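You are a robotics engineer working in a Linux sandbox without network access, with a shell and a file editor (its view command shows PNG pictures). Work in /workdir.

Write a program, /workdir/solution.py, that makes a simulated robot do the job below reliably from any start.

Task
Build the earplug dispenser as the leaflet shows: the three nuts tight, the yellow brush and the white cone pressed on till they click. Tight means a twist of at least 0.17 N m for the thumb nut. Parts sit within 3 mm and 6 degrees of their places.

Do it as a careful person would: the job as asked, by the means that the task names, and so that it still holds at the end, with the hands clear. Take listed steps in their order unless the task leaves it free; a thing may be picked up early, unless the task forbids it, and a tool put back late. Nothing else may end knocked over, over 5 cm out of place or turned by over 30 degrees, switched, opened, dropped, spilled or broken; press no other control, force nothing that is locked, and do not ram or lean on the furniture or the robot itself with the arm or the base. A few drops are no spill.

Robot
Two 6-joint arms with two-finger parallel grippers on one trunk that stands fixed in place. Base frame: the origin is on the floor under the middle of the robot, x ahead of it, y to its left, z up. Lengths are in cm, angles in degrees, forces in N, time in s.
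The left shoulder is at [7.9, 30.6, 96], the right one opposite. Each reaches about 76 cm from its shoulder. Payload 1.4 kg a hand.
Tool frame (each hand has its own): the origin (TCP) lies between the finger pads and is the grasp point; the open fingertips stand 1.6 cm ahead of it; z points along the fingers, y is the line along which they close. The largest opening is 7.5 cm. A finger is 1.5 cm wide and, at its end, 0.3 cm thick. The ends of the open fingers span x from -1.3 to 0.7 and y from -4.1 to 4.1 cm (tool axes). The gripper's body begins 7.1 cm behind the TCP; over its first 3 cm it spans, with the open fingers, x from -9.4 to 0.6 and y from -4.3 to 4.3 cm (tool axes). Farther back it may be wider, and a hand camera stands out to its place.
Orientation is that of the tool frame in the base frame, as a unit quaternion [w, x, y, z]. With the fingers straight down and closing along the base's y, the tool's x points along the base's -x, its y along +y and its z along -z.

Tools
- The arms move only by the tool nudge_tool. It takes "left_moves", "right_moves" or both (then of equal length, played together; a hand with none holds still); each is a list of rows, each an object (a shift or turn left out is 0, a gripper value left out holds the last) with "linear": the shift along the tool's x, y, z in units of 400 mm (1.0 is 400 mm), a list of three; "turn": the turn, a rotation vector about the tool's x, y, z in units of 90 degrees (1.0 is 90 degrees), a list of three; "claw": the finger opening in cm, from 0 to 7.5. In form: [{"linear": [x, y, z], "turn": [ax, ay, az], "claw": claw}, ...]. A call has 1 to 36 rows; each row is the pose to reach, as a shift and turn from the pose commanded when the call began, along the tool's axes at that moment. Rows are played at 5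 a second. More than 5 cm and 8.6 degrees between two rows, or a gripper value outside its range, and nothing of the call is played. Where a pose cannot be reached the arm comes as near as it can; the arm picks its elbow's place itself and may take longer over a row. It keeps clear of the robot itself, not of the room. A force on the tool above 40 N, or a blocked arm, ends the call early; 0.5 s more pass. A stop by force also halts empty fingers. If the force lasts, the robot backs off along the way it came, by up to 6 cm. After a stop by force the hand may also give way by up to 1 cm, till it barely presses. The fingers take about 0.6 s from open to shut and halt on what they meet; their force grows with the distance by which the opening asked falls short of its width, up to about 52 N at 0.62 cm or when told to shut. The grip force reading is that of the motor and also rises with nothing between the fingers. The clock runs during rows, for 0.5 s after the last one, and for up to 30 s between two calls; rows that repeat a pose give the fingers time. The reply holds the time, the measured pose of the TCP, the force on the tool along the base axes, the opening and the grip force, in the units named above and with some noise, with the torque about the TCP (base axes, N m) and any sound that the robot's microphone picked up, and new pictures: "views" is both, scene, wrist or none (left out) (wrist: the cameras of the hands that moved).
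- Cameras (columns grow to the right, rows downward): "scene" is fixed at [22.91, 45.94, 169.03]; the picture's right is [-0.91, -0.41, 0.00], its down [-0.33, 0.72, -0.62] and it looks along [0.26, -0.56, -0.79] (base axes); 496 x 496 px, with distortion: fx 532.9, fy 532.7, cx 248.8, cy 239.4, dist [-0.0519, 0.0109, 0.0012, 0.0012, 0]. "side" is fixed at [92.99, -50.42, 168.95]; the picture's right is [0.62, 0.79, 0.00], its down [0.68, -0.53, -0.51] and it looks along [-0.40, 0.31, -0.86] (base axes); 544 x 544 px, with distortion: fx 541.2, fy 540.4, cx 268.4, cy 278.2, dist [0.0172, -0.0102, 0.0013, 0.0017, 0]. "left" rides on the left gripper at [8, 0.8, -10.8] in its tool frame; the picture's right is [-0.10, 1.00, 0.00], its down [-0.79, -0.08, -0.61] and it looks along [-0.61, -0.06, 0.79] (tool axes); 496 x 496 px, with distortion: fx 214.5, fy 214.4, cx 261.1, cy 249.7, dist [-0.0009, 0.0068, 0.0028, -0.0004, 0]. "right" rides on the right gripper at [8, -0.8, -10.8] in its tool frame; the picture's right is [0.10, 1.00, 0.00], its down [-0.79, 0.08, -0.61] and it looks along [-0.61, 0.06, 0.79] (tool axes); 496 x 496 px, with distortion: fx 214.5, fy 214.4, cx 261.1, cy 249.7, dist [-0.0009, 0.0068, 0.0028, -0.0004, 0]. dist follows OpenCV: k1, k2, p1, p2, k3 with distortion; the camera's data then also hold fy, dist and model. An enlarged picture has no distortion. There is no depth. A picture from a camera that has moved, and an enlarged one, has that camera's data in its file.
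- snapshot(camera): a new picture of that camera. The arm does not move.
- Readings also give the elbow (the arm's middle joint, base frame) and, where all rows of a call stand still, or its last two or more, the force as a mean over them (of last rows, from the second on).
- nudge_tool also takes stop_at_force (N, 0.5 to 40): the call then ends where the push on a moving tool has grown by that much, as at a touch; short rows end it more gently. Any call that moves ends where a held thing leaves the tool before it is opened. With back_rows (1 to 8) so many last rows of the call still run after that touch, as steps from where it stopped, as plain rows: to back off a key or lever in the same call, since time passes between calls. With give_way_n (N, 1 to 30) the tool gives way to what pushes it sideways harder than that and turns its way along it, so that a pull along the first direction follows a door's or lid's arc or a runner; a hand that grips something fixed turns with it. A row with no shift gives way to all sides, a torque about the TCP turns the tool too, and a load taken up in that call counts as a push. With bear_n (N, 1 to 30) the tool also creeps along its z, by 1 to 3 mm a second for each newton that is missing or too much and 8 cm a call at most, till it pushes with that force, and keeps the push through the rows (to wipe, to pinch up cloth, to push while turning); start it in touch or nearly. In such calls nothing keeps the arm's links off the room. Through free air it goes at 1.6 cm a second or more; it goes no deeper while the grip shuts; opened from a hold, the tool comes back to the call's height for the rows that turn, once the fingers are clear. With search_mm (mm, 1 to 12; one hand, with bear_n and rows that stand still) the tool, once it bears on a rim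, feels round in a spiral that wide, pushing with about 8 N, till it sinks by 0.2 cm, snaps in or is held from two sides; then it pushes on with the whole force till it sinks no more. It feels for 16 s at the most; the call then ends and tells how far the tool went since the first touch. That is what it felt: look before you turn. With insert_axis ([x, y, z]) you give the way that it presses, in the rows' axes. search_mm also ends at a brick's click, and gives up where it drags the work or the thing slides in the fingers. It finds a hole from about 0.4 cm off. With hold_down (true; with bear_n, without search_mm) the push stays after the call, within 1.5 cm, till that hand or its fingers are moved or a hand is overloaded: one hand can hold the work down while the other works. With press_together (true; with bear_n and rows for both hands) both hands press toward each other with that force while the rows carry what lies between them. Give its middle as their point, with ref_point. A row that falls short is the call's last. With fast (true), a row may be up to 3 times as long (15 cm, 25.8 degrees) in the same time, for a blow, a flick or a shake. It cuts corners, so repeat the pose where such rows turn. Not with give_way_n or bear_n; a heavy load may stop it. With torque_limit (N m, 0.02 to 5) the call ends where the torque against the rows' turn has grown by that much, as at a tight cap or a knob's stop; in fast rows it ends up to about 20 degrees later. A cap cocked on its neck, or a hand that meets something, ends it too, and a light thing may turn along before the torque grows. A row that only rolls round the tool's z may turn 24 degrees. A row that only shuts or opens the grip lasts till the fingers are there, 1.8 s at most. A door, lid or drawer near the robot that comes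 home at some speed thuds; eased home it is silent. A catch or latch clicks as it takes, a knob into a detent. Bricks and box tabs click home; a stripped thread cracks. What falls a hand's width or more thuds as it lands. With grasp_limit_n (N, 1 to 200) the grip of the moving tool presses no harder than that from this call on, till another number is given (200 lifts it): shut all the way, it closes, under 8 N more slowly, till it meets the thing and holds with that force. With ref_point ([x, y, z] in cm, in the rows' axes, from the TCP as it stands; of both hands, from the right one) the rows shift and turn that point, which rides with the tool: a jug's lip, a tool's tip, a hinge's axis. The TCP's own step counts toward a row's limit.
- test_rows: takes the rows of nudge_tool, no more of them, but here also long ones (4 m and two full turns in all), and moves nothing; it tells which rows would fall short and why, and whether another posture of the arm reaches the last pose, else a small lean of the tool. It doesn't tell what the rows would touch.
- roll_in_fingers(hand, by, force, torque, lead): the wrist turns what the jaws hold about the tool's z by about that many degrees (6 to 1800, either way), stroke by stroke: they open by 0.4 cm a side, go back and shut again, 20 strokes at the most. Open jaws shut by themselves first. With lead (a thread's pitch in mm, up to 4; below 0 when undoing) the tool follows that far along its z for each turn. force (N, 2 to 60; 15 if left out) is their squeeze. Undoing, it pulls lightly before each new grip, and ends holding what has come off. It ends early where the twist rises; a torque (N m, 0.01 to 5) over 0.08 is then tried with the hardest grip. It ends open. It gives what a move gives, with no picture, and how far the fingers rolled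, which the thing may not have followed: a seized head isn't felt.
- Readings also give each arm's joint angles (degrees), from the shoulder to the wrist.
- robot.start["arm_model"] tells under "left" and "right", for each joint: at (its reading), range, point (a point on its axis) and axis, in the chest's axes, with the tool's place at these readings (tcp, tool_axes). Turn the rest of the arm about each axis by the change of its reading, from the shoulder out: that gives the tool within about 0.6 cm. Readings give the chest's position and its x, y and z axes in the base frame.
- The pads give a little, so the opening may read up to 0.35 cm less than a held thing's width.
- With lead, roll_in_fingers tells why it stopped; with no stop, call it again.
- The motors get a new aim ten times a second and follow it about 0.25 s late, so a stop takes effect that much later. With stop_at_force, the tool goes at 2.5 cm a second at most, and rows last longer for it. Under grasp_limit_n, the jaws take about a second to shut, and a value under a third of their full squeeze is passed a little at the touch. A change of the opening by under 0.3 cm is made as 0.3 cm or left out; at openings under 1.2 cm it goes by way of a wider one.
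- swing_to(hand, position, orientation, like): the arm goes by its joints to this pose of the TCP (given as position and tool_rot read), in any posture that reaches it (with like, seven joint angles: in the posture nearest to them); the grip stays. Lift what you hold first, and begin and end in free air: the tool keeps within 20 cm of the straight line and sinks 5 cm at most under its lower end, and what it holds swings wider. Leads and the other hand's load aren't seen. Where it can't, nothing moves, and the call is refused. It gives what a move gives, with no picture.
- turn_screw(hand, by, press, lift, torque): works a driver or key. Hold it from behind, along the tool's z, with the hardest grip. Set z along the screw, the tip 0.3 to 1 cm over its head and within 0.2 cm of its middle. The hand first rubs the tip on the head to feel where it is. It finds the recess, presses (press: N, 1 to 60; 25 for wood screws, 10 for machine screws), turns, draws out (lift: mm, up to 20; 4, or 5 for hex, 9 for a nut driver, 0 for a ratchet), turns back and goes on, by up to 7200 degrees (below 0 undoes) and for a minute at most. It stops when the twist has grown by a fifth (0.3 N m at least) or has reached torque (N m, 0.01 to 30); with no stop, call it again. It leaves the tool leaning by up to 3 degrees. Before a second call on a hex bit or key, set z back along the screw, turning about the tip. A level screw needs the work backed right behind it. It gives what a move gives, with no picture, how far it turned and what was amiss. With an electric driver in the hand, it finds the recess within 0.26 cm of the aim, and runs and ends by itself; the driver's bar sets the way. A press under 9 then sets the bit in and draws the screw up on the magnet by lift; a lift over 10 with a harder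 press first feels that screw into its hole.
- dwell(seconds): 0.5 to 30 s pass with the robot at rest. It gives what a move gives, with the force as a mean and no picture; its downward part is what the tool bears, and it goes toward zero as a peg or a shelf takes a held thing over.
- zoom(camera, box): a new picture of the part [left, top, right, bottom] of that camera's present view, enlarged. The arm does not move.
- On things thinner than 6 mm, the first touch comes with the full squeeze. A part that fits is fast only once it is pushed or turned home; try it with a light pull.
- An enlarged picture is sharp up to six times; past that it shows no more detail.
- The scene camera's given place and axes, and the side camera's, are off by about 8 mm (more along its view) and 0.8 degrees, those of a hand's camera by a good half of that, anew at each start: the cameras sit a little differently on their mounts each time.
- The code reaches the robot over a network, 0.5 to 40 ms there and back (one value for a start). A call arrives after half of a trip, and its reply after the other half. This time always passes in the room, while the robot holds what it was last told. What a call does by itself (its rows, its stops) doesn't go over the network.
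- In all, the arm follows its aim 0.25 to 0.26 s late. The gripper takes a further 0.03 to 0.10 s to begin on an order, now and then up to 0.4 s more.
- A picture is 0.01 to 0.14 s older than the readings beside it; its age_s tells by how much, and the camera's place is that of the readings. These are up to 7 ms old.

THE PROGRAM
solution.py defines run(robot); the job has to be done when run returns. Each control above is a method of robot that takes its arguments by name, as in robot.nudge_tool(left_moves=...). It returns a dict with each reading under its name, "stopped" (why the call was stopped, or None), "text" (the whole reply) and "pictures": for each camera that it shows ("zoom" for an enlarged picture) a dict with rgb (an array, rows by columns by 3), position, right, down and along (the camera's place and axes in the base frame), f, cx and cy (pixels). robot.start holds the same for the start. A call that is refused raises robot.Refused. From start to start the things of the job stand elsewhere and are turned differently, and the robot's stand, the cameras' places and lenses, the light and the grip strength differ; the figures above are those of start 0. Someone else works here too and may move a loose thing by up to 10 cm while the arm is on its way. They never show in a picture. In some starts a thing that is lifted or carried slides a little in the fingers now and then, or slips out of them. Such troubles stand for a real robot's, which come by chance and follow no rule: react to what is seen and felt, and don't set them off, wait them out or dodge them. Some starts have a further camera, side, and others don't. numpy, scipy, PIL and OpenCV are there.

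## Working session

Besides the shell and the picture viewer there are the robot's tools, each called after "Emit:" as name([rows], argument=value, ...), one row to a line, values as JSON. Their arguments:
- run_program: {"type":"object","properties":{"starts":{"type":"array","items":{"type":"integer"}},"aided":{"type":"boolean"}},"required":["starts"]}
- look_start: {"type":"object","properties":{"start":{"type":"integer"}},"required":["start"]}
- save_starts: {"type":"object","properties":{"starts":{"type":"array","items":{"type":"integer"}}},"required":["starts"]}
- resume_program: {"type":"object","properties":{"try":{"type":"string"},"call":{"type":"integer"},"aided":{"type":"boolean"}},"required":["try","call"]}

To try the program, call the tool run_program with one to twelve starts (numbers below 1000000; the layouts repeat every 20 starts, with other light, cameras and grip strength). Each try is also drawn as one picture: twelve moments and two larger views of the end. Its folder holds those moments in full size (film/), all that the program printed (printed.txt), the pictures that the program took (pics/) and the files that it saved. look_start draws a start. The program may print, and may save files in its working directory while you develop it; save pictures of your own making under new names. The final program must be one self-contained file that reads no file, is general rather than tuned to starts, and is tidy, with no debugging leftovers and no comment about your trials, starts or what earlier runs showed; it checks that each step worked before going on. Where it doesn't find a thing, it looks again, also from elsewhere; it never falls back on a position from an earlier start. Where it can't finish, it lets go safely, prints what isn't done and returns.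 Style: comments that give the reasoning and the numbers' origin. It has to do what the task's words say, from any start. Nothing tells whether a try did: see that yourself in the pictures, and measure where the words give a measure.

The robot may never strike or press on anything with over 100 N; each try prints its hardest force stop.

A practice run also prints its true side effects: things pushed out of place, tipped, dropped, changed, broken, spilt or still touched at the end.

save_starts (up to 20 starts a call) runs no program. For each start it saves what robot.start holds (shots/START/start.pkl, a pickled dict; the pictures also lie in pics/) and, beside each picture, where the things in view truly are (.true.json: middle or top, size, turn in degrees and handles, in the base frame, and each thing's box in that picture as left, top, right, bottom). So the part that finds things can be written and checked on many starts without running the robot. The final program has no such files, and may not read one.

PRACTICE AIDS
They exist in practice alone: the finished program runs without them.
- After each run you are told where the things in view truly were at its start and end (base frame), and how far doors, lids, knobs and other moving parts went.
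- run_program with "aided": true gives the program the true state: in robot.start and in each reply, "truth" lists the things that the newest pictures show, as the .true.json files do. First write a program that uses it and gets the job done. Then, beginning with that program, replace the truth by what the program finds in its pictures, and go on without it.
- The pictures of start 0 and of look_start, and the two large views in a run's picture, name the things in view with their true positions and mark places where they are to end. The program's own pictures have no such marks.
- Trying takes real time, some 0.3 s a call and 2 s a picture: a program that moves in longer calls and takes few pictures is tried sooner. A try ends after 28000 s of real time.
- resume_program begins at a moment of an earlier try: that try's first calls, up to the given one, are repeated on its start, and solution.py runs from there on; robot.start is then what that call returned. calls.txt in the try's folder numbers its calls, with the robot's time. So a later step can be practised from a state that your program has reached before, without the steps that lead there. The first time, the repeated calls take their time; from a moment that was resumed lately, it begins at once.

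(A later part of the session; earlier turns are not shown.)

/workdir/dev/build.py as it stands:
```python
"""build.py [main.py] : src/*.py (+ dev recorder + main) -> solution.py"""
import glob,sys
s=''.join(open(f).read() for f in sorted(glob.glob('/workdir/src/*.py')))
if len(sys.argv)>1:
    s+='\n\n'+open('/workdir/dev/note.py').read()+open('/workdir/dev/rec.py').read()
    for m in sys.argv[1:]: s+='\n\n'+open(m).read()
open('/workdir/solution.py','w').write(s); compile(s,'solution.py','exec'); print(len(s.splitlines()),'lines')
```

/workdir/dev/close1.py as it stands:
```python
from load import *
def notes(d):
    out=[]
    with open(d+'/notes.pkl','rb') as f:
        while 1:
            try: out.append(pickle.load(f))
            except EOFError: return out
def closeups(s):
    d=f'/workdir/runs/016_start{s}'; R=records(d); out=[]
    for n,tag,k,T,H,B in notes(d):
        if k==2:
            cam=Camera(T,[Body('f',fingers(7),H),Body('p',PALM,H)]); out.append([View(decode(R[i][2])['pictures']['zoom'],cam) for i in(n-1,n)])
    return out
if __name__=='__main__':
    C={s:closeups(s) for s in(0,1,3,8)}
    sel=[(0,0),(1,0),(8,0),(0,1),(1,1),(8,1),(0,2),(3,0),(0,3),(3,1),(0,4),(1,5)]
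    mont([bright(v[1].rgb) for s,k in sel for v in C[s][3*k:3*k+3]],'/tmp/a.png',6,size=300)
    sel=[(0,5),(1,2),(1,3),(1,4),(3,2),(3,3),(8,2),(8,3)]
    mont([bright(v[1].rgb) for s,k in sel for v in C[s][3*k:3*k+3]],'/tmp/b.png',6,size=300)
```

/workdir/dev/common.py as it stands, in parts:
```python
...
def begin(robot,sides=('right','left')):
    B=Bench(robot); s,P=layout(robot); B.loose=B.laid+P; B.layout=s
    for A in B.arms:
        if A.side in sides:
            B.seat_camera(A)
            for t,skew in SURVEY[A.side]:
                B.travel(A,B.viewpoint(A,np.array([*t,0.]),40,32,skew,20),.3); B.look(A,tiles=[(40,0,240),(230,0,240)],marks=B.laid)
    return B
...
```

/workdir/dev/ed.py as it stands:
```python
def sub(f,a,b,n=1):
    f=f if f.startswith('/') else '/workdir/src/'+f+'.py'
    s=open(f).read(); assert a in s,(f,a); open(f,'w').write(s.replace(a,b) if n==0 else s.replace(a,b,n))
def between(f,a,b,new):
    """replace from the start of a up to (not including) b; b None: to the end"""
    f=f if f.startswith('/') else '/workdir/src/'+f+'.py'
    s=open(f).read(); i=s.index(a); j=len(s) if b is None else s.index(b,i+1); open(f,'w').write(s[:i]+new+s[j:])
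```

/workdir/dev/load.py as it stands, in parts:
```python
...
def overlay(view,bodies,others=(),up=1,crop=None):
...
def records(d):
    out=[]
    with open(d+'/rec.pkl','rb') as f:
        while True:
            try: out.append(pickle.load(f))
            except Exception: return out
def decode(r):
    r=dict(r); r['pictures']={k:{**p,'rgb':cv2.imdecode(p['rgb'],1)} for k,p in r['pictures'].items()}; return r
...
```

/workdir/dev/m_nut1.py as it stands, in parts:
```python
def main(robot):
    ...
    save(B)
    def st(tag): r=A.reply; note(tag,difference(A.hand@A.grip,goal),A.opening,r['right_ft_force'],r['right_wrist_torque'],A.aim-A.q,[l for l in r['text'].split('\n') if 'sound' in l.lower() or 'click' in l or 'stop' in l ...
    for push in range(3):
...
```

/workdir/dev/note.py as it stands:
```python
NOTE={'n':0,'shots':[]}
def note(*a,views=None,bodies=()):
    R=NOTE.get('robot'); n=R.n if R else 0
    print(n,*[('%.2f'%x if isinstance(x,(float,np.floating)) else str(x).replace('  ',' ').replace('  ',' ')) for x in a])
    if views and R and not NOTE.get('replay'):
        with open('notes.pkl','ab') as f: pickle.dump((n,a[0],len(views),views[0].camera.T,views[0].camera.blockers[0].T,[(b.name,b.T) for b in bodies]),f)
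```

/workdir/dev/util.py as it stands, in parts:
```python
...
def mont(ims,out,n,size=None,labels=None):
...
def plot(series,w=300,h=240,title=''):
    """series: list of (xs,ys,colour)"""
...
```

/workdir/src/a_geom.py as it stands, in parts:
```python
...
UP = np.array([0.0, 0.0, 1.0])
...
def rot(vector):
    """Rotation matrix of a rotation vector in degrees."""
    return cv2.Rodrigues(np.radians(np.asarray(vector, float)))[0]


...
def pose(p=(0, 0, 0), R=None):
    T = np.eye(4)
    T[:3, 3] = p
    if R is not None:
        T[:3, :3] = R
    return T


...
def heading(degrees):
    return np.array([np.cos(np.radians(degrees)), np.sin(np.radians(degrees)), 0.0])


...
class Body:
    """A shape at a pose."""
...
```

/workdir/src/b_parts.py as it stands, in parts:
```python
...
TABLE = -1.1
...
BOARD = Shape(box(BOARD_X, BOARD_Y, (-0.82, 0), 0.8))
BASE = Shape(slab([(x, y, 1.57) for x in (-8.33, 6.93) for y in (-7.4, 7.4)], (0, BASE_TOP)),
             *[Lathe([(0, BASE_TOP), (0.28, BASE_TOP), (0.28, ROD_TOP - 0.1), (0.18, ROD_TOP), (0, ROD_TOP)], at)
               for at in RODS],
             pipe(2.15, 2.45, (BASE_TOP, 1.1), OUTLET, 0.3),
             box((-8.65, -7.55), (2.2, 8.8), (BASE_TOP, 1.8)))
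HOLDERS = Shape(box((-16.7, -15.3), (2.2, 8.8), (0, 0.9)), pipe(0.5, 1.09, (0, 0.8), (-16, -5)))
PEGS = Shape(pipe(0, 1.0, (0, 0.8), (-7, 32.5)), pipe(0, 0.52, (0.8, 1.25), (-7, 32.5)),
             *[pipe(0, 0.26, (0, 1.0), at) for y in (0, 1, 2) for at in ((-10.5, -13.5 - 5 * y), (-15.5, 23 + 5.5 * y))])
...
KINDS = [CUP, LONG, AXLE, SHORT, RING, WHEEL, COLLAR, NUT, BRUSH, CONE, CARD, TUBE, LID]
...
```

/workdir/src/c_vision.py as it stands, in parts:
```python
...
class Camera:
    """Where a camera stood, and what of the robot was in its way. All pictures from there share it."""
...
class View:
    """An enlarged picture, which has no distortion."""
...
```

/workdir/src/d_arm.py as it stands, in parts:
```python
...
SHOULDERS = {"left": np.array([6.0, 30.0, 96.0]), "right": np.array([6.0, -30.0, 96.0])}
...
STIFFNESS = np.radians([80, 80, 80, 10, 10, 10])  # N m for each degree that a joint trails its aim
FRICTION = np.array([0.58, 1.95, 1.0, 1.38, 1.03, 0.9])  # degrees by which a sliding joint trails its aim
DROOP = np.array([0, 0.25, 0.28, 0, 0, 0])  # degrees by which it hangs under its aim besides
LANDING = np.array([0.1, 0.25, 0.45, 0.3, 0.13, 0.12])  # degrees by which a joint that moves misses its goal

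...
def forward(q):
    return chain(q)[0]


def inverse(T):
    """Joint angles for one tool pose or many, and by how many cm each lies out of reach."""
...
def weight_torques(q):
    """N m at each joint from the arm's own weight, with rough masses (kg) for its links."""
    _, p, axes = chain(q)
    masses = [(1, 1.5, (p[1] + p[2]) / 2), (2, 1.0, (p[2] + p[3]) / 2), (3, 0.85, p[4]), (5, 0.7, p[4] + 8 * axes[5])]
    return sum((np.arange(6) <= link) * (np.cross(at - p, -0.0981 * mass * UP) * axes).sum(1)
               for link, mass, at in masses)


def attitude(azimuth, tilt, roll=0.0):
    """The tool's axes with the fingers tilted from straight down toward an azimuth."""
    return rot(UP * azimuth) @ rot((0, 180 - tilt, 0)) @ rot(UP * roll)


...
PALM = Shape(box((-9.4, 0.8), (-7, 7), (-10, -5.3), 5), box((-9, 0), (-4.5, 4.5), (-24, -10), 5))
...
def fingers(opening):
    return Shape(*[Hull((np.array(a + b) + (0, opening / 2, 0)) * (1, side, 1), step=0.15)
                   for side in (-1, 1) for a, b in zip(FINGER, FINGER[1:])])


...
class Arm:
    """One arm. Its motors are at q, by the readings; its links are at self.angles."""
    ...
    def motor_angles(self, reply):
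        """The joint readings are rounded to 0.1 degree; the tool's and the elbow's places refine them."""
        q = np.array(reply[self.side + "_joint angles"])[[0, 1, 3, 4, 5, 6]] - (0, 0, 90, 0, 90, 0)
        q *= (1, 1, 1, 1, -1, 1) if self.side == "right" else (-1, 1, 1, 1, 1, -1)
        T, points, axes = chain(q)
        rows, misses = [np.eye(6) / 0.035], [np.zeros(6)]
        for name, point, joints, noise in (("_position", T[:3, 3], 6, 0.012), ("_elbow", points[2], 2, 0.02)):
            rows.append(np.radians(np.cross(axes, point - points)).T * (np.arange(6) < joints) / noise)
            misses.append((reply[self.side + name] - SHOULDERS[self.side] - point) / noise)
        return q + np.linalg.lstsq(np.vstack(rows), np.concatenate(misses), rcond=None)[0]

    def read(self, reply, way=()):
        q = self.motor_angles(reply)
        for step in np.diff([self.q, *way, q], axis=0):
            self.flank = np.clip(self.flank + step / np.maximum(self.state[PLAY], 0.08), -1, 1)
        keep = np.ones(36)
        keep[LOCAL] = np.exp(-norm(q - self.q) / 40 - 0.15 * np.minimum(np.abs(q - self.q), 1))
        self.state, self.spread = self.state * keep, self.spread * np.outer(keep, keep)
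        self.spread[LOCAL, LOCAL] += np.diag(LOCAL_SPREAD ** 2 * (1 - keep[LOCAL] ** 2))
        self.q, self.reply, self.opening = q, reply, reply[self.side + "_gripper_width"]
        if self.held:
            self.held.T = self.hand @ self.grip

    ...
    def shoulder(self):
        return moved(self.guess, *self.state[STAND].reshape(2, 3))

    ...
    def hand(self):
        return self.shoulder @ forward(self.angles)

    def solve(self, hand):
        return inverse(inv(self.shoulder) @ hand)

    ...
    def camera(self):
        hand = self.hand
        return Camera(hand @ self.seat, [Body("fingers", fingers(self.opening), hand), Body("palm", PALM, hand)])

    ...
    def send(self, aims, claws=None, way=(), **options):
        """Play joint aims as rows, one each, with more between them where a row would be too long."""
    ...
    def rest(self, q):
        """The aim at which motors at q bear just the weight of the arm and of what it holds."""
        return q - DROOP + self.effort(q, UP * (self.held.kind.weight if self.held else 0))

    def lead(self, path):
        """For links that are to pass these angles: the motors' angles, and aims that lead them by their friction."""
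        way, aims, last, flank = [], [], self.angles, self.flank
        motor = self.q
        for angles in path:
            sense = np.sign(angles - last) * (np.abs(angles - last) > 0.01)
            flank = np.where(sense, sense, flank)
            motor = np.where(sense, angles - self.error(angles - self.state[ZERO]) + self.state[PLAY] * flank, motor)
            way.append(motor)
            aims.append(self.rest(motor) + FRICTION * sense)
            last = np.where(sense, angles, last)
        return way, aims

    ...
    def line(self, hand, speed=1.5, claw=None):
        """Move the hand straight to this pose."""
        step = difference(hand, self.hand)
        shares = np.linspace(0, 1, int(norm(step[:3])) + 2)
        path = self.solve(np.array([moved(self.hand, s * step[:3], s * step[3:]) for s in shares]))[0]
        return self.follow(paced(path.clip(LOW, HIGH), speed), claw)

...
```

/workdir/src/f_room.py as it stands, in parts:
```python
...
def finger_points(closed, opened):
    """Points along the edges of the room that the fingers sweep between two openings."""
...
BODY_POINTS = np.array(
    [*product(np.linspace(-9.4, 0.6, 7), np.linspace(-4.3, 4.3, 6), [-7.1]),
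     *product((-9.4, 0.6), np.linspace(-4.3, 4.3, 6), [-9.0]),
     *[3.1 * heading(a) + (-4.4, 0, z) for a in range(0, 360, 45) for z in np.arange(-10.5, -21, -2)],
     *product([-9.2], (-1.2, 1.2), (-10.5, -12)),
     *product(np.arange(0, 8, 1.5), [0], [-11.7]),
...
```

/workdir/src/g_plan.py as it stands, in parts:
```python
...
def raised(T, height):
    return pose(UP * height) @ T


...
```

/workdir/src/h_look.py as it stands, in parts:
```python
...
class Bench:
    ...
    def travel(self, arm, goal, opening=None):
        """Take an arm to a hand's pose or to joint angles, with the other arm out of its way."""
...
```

```bash
cd /workdir/dev && cat > show.py <<'EOF'
"""show.py run tag first last [step] : overlays of noted views -> /tmp/a.png ; joints(run,a,b,side)"""
from load import *
from close1 import notes
SH={k.name:k.shape for k in KINDS}|{'board':BOARD,'base':BASE,'holders':HOLDERS,'pegs':PEGS}
def rd(r): return glob.glob('/workdir/runs/'+r.replace('/','_start'))[0]
def joints(run,a,b,side='right'):
    A=Arm.__new__(Arm); A.side=side; q0=None
    for i,(n,k,r) in enumerate(records(rd(run))):
        if a<=i<=b and n!='zoom':
            q=A.motor_angles(r); print(i,n[:5],len(k.get(side+'_moves',[])),q if q0 is None else q-q0,r[side+'_position'],r[side+'_ft_force'],r[side+'_gripper_width'],r['stopped'] or ''); q0=q
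def noted(run,tags,a,b):
    d=rd(run); R=records(d); out=[]
    for n,tag,k,T,H,B in notes(d):
        if a<=n<=b and tag in tags.split(','):
            side=R[n][1]['camera']; w=[r[side+'_gripper_width'] for _,_,r in R[:n] if side+'_gripper_width' in r][-1]
            cam=Camera(T,[Body('f',fingers(w),H),Body('p',PALM,H)])
            out.append((n,[View(decode(R[i][2])['pictures']['zoom'],cam) for i in range(n-k+1,n+1)],[Body(m,SH[m],t) for m,t in B]))
    return out
if __name__=='__main__':
    a=sys.argv
    if a[2] in('right','left'): joints(a[1],int(a[3]),int(a[4]),a[2])
    else:
        N=noted(a[1],a[2],int(a[3]),int(a[4]))[::int(a[5]) if len(a)>5 else 1]; I=[(n,overlay(v,B,v.camera.blockers)) for n,V,B in N for v in V][:12]
        mont([i for n,i in I],'/tmp/a.png',min(len(I),3 if len(I)<7 else 4),labels=[n for n,i in I],size=496 if len(I)<7 else 400)
EOF
python show.py 018/8 right 17 33; python show.py 018/8 look 20 47; python -c "
from load import *
print(records('/workdir/runs/018_start8')[43][2]['text'])"
```

```text
17 nudge 7 [  8.11  60.13 -39.79  23.8   38.   -27.5 ] [67.0, -12.58, 88.3] [4.5, -0.5, 0.5] 2.26 
18 nudge 4 [-0.    0.09 -0.13  0.1   0.01 -0.7 ] [67.04, -12.61, 88.28] [-5.1, -1.0, -0.8] 2.26 
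21 nudge 4 [-0.01 -0.04  0.02  0.01 -0.21 -0.  ] [67.07, -12.67, 88.28] [0.7, -0.2, -0.7] 2.26 
22 nudge 4 [-0.02 -0.03  0.01 -0.01 -0.52  2.1 ] [67.03, -12.72, 88.25] [2.4, -0.3, -0.4] 2.26 
23 nudge 4 [ 0.03  0.03 -0.03 -0.01  0.02 -0.6 ] [67.06, -12.71, 88.24] [1.0, 0.0, 0.0] 2.26 
24 nudge 4 [-0.02 -0.04  0.02  0.41 -0.01 -0.4 ] [66.96, -12.78, 88.17] [0.2, -0.3, -0.4] 2.26 
25 nudge 4 [ 0.01  0.04 -0.05 -0.01  0.03 -0.99] [67.02, -12.8, 88.17] [-4.4, -0.6, -0.7] 2.26 
26 nudge 4 [ 0.01  0.39 -0.85  0.1  -0.01 -0.  ] [67.25, -12.76, 88.28] [-5.0, 0.0, 0.2] 2.26 
27 nudge 4 [-0.02  0.41  0.    0.01  0.09 -0.  ] [67.18, -12.77, 87.85] [-4.7, -0.9, -0.7] 2.26 
28 nudge 4 [ 0.08  0.09 -0.12  0.    0.01  0.  ] [67.18, -12.68, 87.84] [-4.6, -0.8, 0.0] 2.26 
31 nudge 15 [  5.92  -9.57  22.47 -22.43 -28.    24.9 ] [66.96, -12.15, 86.8] [1.2, 0.0, -3.3] 2.26 
32 nudge 15 [  6.49   2.3   -4.96   5.22 -29.72  21.7 ] [67.05, -11.86, 86.73] [-1.8, -0.2, -1.1] 2.26 
33 nudge 15 [  4.63  17.48 -36.6   33.4  -23.8   28.5 ] [67.1, -11.49, 86.73] [2.8, -1.1, -2.5] 2.28 
clock: 761.8
left_position: [25.23, 40.74, 103.67]
left_tool_rot: [0.139, -0.232, 0.962, 0.025]
left_ft_force: [0.3, -0.1, -1.0]
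left_wrist_torque: [0.01, 0.01, 0.05]
left_gripper_width: 3.77
left_grip_force: 0.1
left_joint angles: [-30.0, -14.9, 0.0, 103.8, 74.9, 88.2, -2.7]
left_elbow: [1.8, 27.62, 121.51]
right_position: [67.35, -11.58, 86.55]
right_tool_rot: [0.56, 0.271, 0.766, -0.161]
right_ft_force: [-5.8, -3.9, 0.4]
right_wrist_torque: [0.13, -0.18, 0.01]
right_gripper_width: 2.24
right_grip_force: 52.9
right_joint angles: [28.2, 65.1, 0.0, 53.8, 8.5, 148.1, 36.5]
right_elbow: [28.9, -17.69, 107.1]
right joints allow a turn about the tool's z of: [80.0, -50.0]
chest position: [-0.03, -0.01, 96.02]
chest axes: [[1.0, 0.0, 0.0], [0.0, 1.0, 0.0], [0.0, 0.0, 1.0]]
```

View /tmp/a.png

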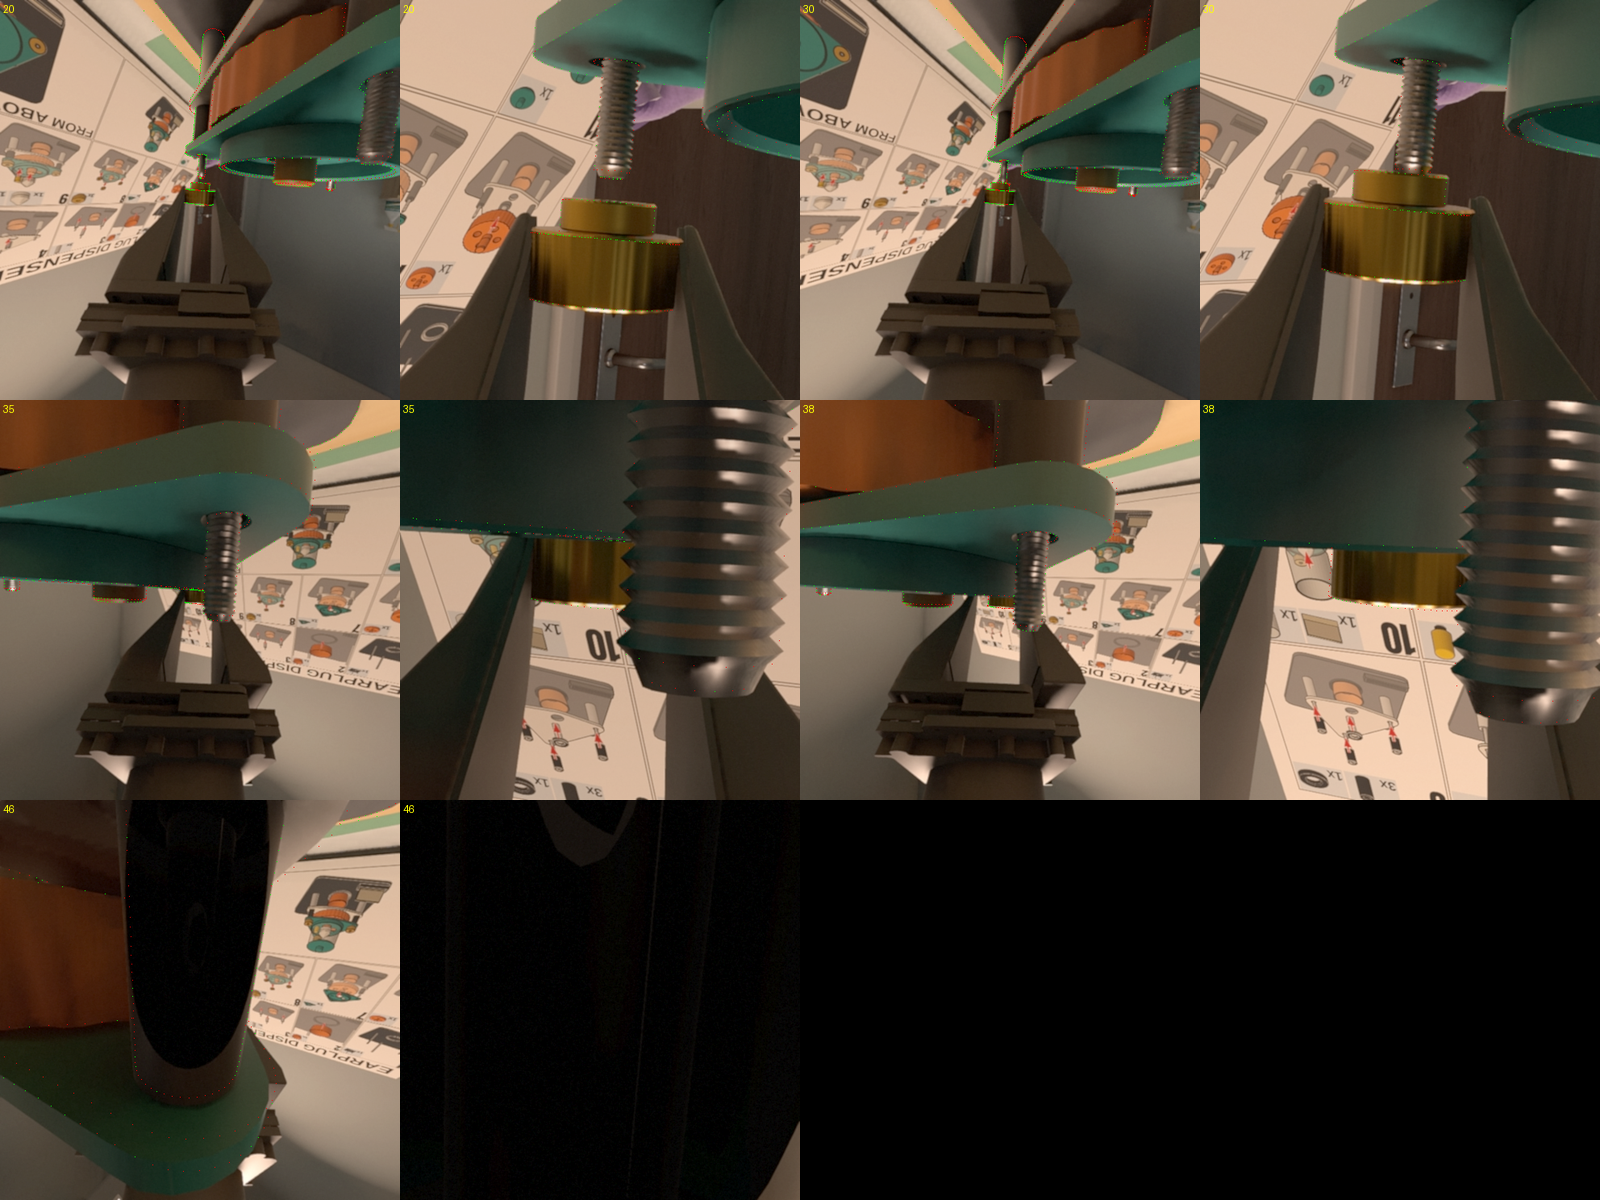

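```bash
cd /workdir/dev && cat > lag1.py <<'EOF'
from show import *
def moves(d):
    out=[]; A=Arm.__new__(Arm); aim={}; q={}
    for i,(n,k,r) in enumerate(records(d)):
        if n=='zoom': continue
        for side in('right','left'):
            A.side=side; q1=A.motor_angles(r)
            if n=='start' or (n=='swing_to' and k['hand']==side): aim[side]=forward(q.get(side,q1))
            M=k.get(side+'_moves')
            if M:
                T=np.array([aim[side]@pose(np.array(m['linear'])*40,rot(np.array(m['turn'])*90)) for m in M]); aim[side]=T[-1]; a,b=inverse(T)
                out.append(dict(i=i,side=side,q0=q[side],q1=q1,aims=a,beyond=b[-1],grip=r[side+'_grip_force'],r=r))
            q[side]=q1
    return out
if __name__=='__main__':
    D={d:moves(d) for d in sorted(glob.glob('/workdir/runs/017_*'))}; P=[]
    for small in(0,1):
      for j in range(6):
        S=[]
        for (d,M),c in zip(D.items(),'rgbk'):
            M=[m for m in M if len(m['aims'])>3 and abs(m['aims'][-2]-m['aims'][-1])[j]>.3 and (len(m['aims'])==4)==small and m['side']=='right' and abs(m['q1']-m['q0'])[j]>.1]
            S.append(([m['beyond'] if j in(0,4,5) else weight_torques(m['q1'])[j] for m in M],[np.clip((m['aims'][-2]-m['q1'])[j],-4,4) for m in M],c))
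        P.append(plot(S,title=f'J{j+1} small={small}',w=300,h=330))
    mont(P,'/tmp/a.png',6)
EOF
python lag1.py
```

```text
(no output)
```

View /tmp/a.png

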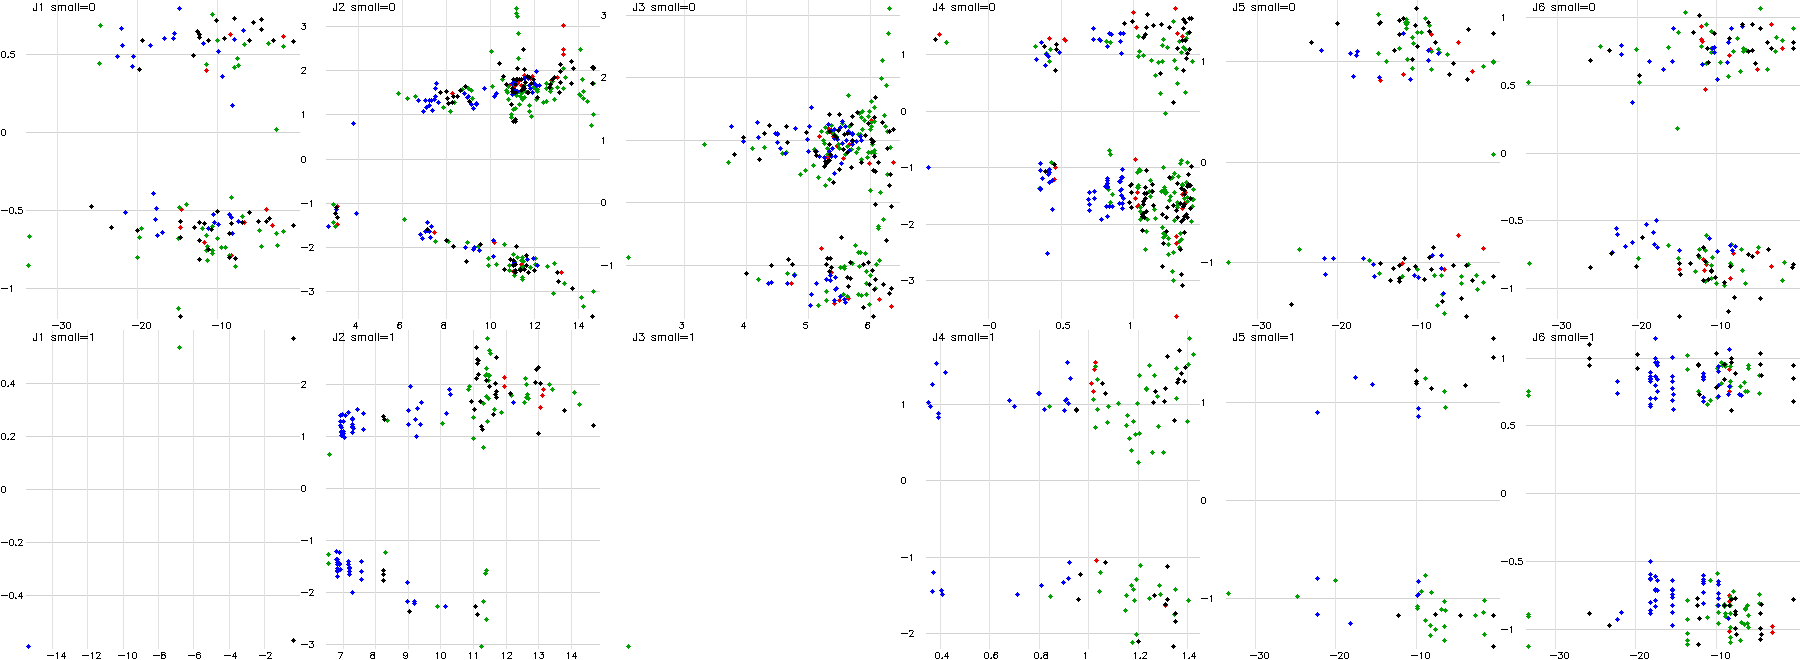

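View /workdir/runs/018_start8/film.png

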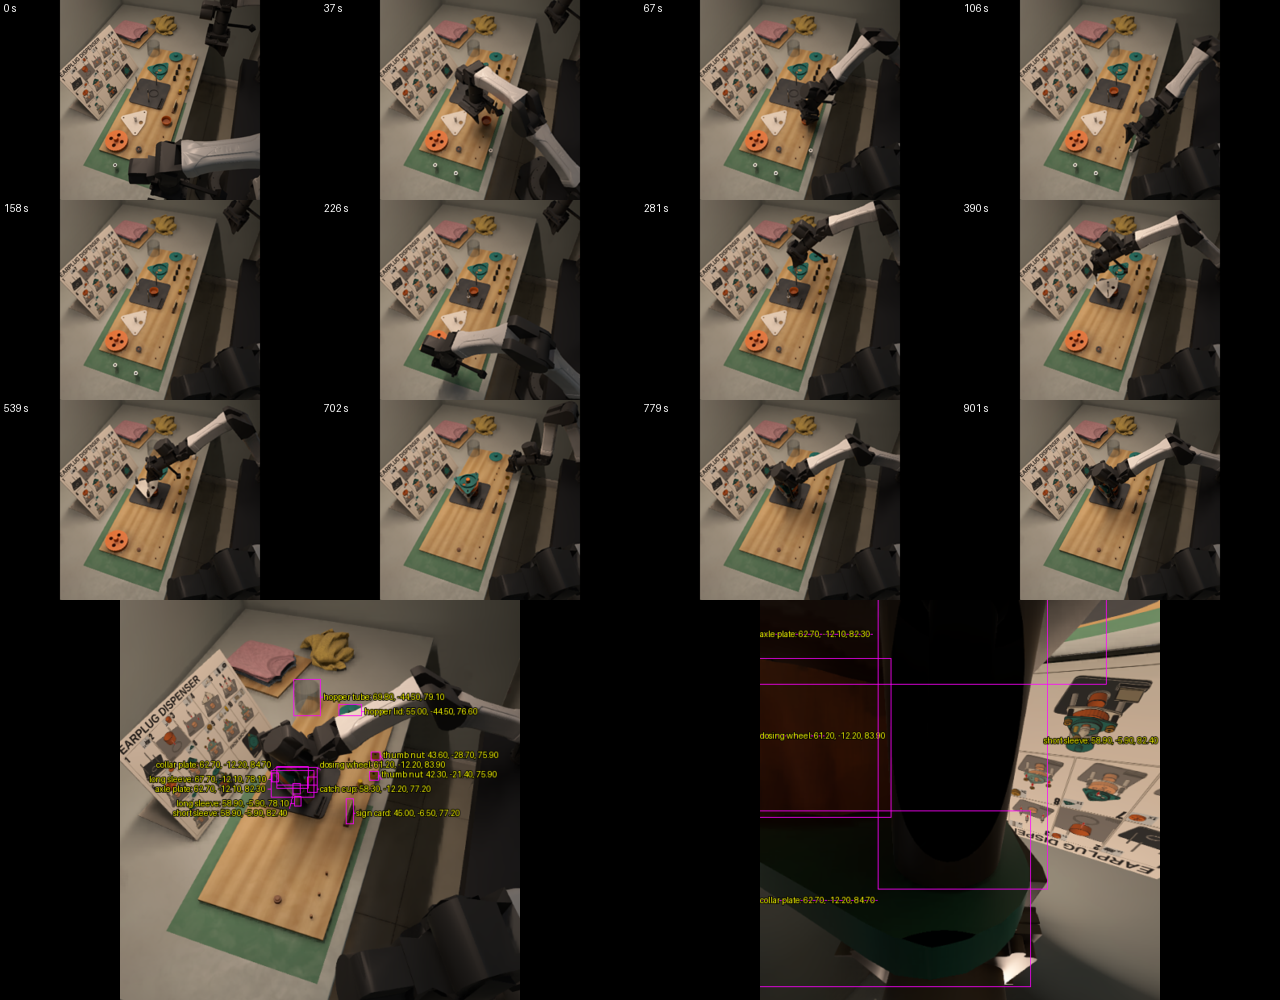

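```bash
cd /workdir/dev && cat m_small.py m_small2.py; python show.py 018/8 right 42 111 | awk '$3>15 && $NF<3'
```

```text
import os
def main(robot):
    rng=np.random.default_rng(int(robot.start['pictures']['scene']['rgb'].sum()))
    arms={s:Arm(robot,s,np.eye(4)) for s in('left','right')}; D=[]
    for n in range(12):
        A=arms['right' if n<8 else 'left']; sg=-1 if A.side=='right' else 1
        while 1:
            az=sg*rng.uniform(15,40); r=rng.uniform(38,68)
            th,over=A.solve(pose(SHOULDERS[A.side]+r*heading(az)-UP*rng.uniform(2,9),attitude(az+rng.uniform(-25,25),rng.uniform(5,55))))
            if -8<over<0 and (th>LOW+8).all() and (th<HIGH-8).all(): break
        q0=A.q; A.follow(paced([A.angles,th]),2); D.append((A.side,n,'big',q0,th-q0,A.aim+FRICTION*np.sign(th-q0),A.q,np.sign(th-q0)))
        for k in range(14):
            q=A.q; mask=[[1,1,1,1,1,1],[0,0,0,1,1,0],[0,1,0,1,1,0],[1,0,1,0,0,1]][k%4]; mode=['direct','back','slow'][rng.integers(3)]
            d=np.exp(rng.uniform(np.log(.15),np.log(2),6))*rng.choice([-1,1],6)*mask
            if mode=='back':
                d*=.3; s=np.array([1,1,1,1,1,1])*mask; c=q+d+s*FRICTION; b=q+d-s*(FRICTION+1)
                rows=[b,b,c-s*.7,c-s*.3,c,c,c,q+d]
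            elif mode=='direct':
                s=np.sign(d); c=q+d+s*FRICTION; rows=[c,c,c,q+d]
            else:
                s=np.sign(d); c=q+d+s*FRICTION; rows=[c-d*.7,c-d*.3,c,c,c,q+d]
            r=A.send(rows,[None]*len(rows)); D.append((A.side,n,mode,q,d,c,A.q,s))
    pickle.dump(D,open('small.pkl','wb'))
def main(robot):
    A=Arm(robot,'right',np.eye(4))
    th,over=A.solve(pose(SHOULDERS[A.side]+58*heading(-25)-UP*5,attitude(-25,40)))
    A.follow(paced([A.angles,th]),2); A.send([A.q],[None]); q=A.q
    def go(*rows): r=A.send(rows,[None]*len(rows)); return heading(-25)@r['right_ft_force']
    u=np.array([0,1,0,.7,0,0.]); e=np.array([0,0,.4,0,0,0])
    print('cal',np.array([[go(q+s*e),go(q+s*e),go(q+s*e)] for s in(1,-1,0)]).ravel(),A.q-q)
    for d in(.02,.1,.3,1): q=A.q; print('out-back',d,np.array([go(q+d*u,q) for k in range(10)]),A.q-q)
    q=A.q; print('hold',np.array([go(q+u,q,q,q) for k in range(10)]),A.q-q)
    q=A.q; print('two',np.array([[go(q+u),go(q),go(q)] for k in range(8)]).T,A.q-q)
43 nudge 27 [  24.7    -2.29    5.01   -5.   -119.12   68.7 ] [67.35, -11.58, 86.55] [-5.8, -3.9, 0.4] 2.24 
51 nudge 27 [  24.41    0.01   -0.21    0.37 -117.42   71.6 ] [67.29, -11.48, 86.54] [-4.1, -0.9, 0.4] 2.26 
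61 nudge 27 [  24.24   -0.41    0.74   -0.67 -116.59   72.6 ] [67.27, -11.49, 86.59] [-6.1, -2.2, 0.1] 2.26 
71 nudge 27 [  25.15   -1.75    3.68   -3.41 -119.28   68.81] [67.18, -11.38, 86.39] [-2.4, 0.8, -0.2] 2.24 
81 nudge 27 [  24.44   -0.42    0.53    0.02 -117.35   69.41] [67.39, -11.5, 86.61] [-2.1, -1.7, 0.4] 2.24 
91 nudge 27 [  24.69   -0.76    1.58   -1.51 -117.7    70.5 ] [67.33, -11.42, 86.41] [-2.4, -1.5, 0.0] 2.28 
100 nudge 27 [  24.73   -1.98    4.21   -4.1  -118.21   69.6 ] [67.29, -11.4, 86.63] [-5.1, -2.4, 0.5] 2.23 
110 nudge 27 [  24.69   -1.7     3.42   -3.27 -118.21   69.3 ] [67.39, -11.48, 86.71] [3.5, 2.2, 0.0] 2.24 
```

```bash
cd /workdir && python - <<'EOF'
import sys; sys.path.insert(0,'dev')
from ed import *
between('d_arm','FRICTION = np','LANDING =','')
sub('d_arm','''def attitude(''','''def friction(q):
    """Degrees by which each joint trails its aim as it slides. Measured; it grows with the load."""
    return (0.6, 0.65, 1.07, 1.0, 1.03, 0.82) + np.abs(weight_torques(q)) * (0, 0.125, 0, 0.3, 0, 0)


def droop(q):
    """Degrees by which each joint hangs under its aim besides."""
    return weight_torques(q) * (0, 0.028, 0.025, 0.18, 0, 0)


def attitude(''')
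sub('d_arm','q - DROOP +','q - droop(q) +'); sub('d_arm','FRICTION * sense','friction(motor) * sense')
EOF
cat > dev/m_exp2.py <<'EOF'
def swing_aim(A,aim):
    T=forward(aim); x,y,z,w=Rotation.from_matrix(T[:3,:3]).as_quat(); A.aim=aim
    r=A.robot.swing_to(hand=A.side,position=(T[:3,3]+SHOULDERS[A.side]).tolist(),orientation=[w,x,y,z],like=A.reply[A.side+'_joint angles']); A.read(r); return r
def main(robot):
    B=begin(robot,['right']); A=B.arms[0]; rng=np.random.default_rng(0)
    if B.layout==8:
        for tilt,roll in((89,0),(72,0),(55,0),(75,25),(75,-25),(80,50),(80,-50),(110,0)):
            R=attitude(-25,tilt,roll); P=np.r_[BODY_POINTS,finger_points(0,0)]@R.T; k=P[:,2].argmin(); H=pose(np.array([-17,-46,TABLE])-P[k],R)
            B.travel(A,raised(H,2.5),0.3); z=[]
            for i in range(7):
                A.line(raised(A.hand,-.8),.4); z.append((P[k]@R@A.hand[2,:3]+A.hand[2,3])-TABLE)
            note('touch',tilt,roll,P[k]@R,np.array(z),A.hand[2],A.reply['right_ft_force']); A.line(raised(A.hand,3))
        return
    for r in (60,67):
        th,over=A.solve(pose(A.shoulder[:3,3]+r*heading(0)-UP*5,attitude(0,45))); B.travel(A,th,1); note('over',over)
        for mode in('swing','nudge'):
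            E=[];t=A.reply['clock']
            for k in range(24):
                j=[1,3,4,0,2,5][k%6]; d=np.eye(6)[j]*rng.uniform(.2,.8)*(1 if k//6%2 else -1); q=A.q; c=A.rest(q+d)+friction(q)*np.sign(d)
                if mode=='swing': swing_aim(A,c); swing_aim(A,A.rest(q+d))
                else: A.send([c]*3+[A.rest(q+d)])
                E.append((A.q-q-d)*np.sign(d[j]))
            E=np.array(E).reshape(4,6,6); note(mode,A.reply['clock']-t,'own\n',np.array([e.diagonal() for e in E]),'other',np.sqrt(((E*(1-np.eye(6)))**2).mean((0,1))))
EOF
python dev/build.py dev/common.py dev/m_exp2.py
```

```text
1702 lines
```

Emit:
run_program(starts=[8,1], aided=true)

```text
start 8: the program ran to its end; ended at 195 s after 97 calls; force stops 1, the hardest at 40 N; side effects: none; picture: runs/019_start8/film.png
truly, at the start (base frame, cm): catch cup middle [46.5, 3.0, 76.4], turned -90.0 degrees; long sleeve middle [60.1, 31.1, 76.2], turned -108.0 degrees; long sleeve middle [50.6, 31.5, 76.2], turned -86.0 degrees; long sleeve middle [40.0, 17.7, 76.2], turned 73.0 degrees; axle plate middle [62.6, 7.0, 77.1], turned -90.0 degrees; glide ring middle [54.0, 20.5, 76.2], turned -90.0 degrees; dosing wheel middle [65.0, 20.0, 77.5], turned -90.0 degrees; short sleeve middle [50.5, -25.5, 76.6], turned -90.0 degrees; short sleeve middle [50.5, -30.5, 76.6], turned -90.0 degrees; short sleeve middle [50.5, -35.5, 76.6], turned -90.0 degrees; collar plate middle [62.6, -30.5, 76.0], turned -90.0 degrees; hopper tube middle [69.8, -44.5, 79.1], turned -90.0 degrees; hopper lid middle [55.0, -44.5, 76.6], turned -90.0 degrees; sign card middle [45.0, -6.5, 77.2], turned -90.0 degrees; thumb nut middle [42.3, -21.4, 75.9], turned -150.0 degrees; thumb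 nut middle [43.6, -28.7, 75.9], turned -13.0 degrees
truly, at the end (base frame, cm): catch cup middle [46.5, 3.0, 76.4], turned -90.0 degrees; long sleeve middle [60.1, 31.1, 76.2], turned -108.0 degrees; long sleeve middle [50.6, 31.5, 76.2], turned -86.0 degrees; long sleeve middle [40.0, 17.7, 76.2], turned 73.0 degrees; axle plate middle [62.6, 7.0, 77.1], turned -90.0 degrees; glide ring middle [54.0, 20.5, 76.2], turned -90.0 degrees; dosing wheel middle [65.0, 20.0, 77.5], turned -90.0 degrees; short sleeve middle [50.5, -25.5, 76.6], turned -90.0 degrees; short sleeve middle [50.5, -30.5, 76.6], turned -90.0 degrees; short sleeve middle [50.5, -35.5, 76.6], turned -90.0 degrees; collar plate middle [62.6, -30.5, 76.0], turned -90.0 degrees; hopper tube middle [69.8, -44.5, 79.1], turned -90.0 degrees; hopper lid middle [55.0, -44.5, 76.6], turned -90.0 degrees; sign card middle [45.0, -6.5, 77.2], turned -90.0 degrees; thumb nut middle [42.3, -21.4, 75.9], turned -150.0 degrees; thumb nut middle [43.6, -28.7, 75.9], turned -13.0 degrees
 real 128 {'zoom': (14, 12), 'swing_to': (3, 2), 'nudge_tool': (80, 111)}

start 1: the program ran to its end; ended at 171 s after 170 calls; force stops 0; side effects: none; picture: runs/019_start1/film.png
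truly, at the start (base frame, cm): catch cup middle [46.5, 3.0, 76.4], turned -90.0 degrees; long sleeve middle [39.2, 23.7, 74.8], turned 87.0 degrees; long sleeve middle [41.8, 12.6, 77.3], turned 132.0 degrees; long sleeve middle [46.8, 25.0, 77.3], turned 133.0 degrees; axle plate middle [62.6, 7.0, 77.1], turned -90.0 degrees; glide ring middle [54.0, 20.5, 76.2], turned -90.0 degrees; dosing wheel middle [65.0, 20.0, 77.5], turned -90.0 degrees; short sleeve middle [50.5, -25.5, 76.6], turned -90.0 degrees; short sleeve middle [53.5, -35.2, 76.6], turned -178.0 degrees; short sleeve middle [50.5, -35.5, 76.6], turned -90.0 degrees; collar plate middle [62.6, -30.5, 76.0], turned -90.0 degrees; hopper tube middle [70.4, -46.0, 79.1], turned 105.0 degrees; hopper lid middle [54.4, -48.0, 76.6], turned 28.0 degrees; sign card middle [45.0, -6.5, 77.2], turned -90.0 degrees; thumb nut middle [74.7, -26.3, 74.8], turned 179.0 degrees; thumb nut middle [47.8, -21.3, 75.9], turned 115.0 degrees
truly, at the end (base frame, cm): catch cup middle [46.5, 3.0, 76.4], turned -90.0 degrees; long sleeve middle [39.2, 23.7, 74.8], turned 87.0 degrees; long sleeve middle [41.8, 12.6, 77.3], turned 132.0 degrees; long sleeve middle [46.8, 25.0, 77.3], turned 133.0 degrees; axle plate middle [62.6, 7.0, 77.1], turned -90.0 degrees; glide ring middle [54.0, 20.5, 76.2], turned -90.0 degrees; dosing wheel middle [65.0, 20.0, 77.5], turned -90.0 degrees; short sleeve middle [50.5, -25.5, 76.6], turned -90.0 degrees; short sleeve middle [53.5, -35.2, 76.6], turned -178.0 degrees; short sleeve middle [50.5, -35.5, 76.6], turned -90.0 degrees; collar plate middle [62.6, -30.5, 76.0], turned -90.0 degrees; hopper tube middle [70.4, -46.0, 79.1], turned 105.0 degrees; hopper lid middle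 [54.4, -48.0, 76.6], turned 28.0 degrees; sign card middle [45.0, -6.5, 77.2], turned -90.0 degrees; thumb nut middle [74.7, -26.3, 74.8], turned 179.0 degrees; thumb nut middle [47.8, -21.3, 75.9], turned 115.0 degrees
 real 121 {'zoom': (14, 12), 'swing_to': (98, 51), 'nudge_tool': (58, 55)}
```

```bash
cd /workdir && cat runs/019*/log.txt | grep -v ' look' | cut -c1-210
```

```text
4 layout 1
25 over -4.38
73 swing 36.00 own
 [[-0.04 -0.01 -0.01 -0. 0.01 -0.05]
 [-0.03 -0. 0.02 -0. 0.01 -0.2 ]
 [-0.05 -0.02 -0.03 0.02 -0.09 -0.43]
 [ 0.04 0.02 -0. -0.01 -0.08 -0.19]] other [0.04 0.17 0.19 0.1 0.11 0.02]
97 nudge 32.10 own
 [[-0.13 -0.04 -0.08 -0. -0.1 -0.09]
 [-0.01 -0.03 0.04 -0.02 -0.02 -0.38]
 [-0.08 -0.11 -0.13 -0. 0.01 -0.4 ]
 [ 0.15 0.03 -0.01 0.01 -0.11 -0.28]] other [0.07 0.16 0.19 0.15 0.07 0.02]
98 over 2.29
146 swing 36.10 own
 [[ 0.01 -0.5 0.43 -0.39 -0.01 -0.13]
 [ 0.01 0.47 1.43 0.4 -0. -0.23]
 [-0.01 -0.57 0.11 -0.18 0. -0.3 ]
 [-0.03 -1.73 0.85 -0.49 0. -0.26]] other [0.03 0.73 0.92 0.59 0.12 0.03]
170 nudge 32.70 own
 [[-0. 0.6 0.03 0.92 -0.02 -0.39]
 [ 0.13 0.04 -1.8 -1.18 0. -0.27]
 [ 0.06 -0.83 0.86 0.4 -0.04 -0.24]
 [ 0. 0.01 1.49 0.11 -0.11 -0.28]] other [0.06 0.72 1.54 0.67 0.07 0.05]
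4 layout 8
32 touch 89 0 [ 10. -1.8 -10.4] [1.61 1.04 0.42 0.46 0.55 0.6 0.57] [-1. -0.02 0.1 10.4 ] [-3.2, 2.1, 5.1]
41 touch 72 0 [ 10. -1.8 -10.4] [ 1.89 1.3 0.49 -0.16 -0.18 -0.16 -0.15] [-0.97 -0. -0.26 5.73] [-1.5, 0.0, 4.5]
50 touch 55 0 [ 10. -1.8 -10.4] [ 1.81 1.08 0.51 -0.12 -0.69 -0.75 -0.76] [-0.84 0. -0.54 0.99] [-4.9, 0.8, 4.0]
59 touch 75 25 [ 10. -1.8 -10.4] [ 1.72 1.09 0.44 -0.23 -0.34 -0.33 -0.3 ] [-0.89 0.4 -0.21 6.08] [-1.5, 0.9, 4.0]
68 touch 75 -25 [ 10. 1.8 -10.4] [ 1.87 1.09 0.34 -0.47 -0.81 -0.79 -0.75] [-0.89 -0.42 -0.16 6.13] [-0.5, 1.2, 3.6]
77 touch 80 50 [ 10. -1.8 -10.4] [ 1.46 0.69 -0. -0.02 0.04 0.1 0.14] [-0.65 0.76 -0.06 6.25] [-0.3, -0.3, 2.3]
86 touch 80 -50 [ 10. 1.8 -10.4] [ 1.65 0.83 0.06 -0.64 -1.27 -1.29 -1.25] [-0.63 -0.77 -0.07 4.65] [-0.6, 0.7, 2.0]
96 touch 110 0 [ 10. -1.8 -13. ] [0.26 0.23 0.23 0.24 0.22 0.2 0.2 ] [-0.99 0.06 0.08 10.25] [-2.3, 2.0, 5.9]
```

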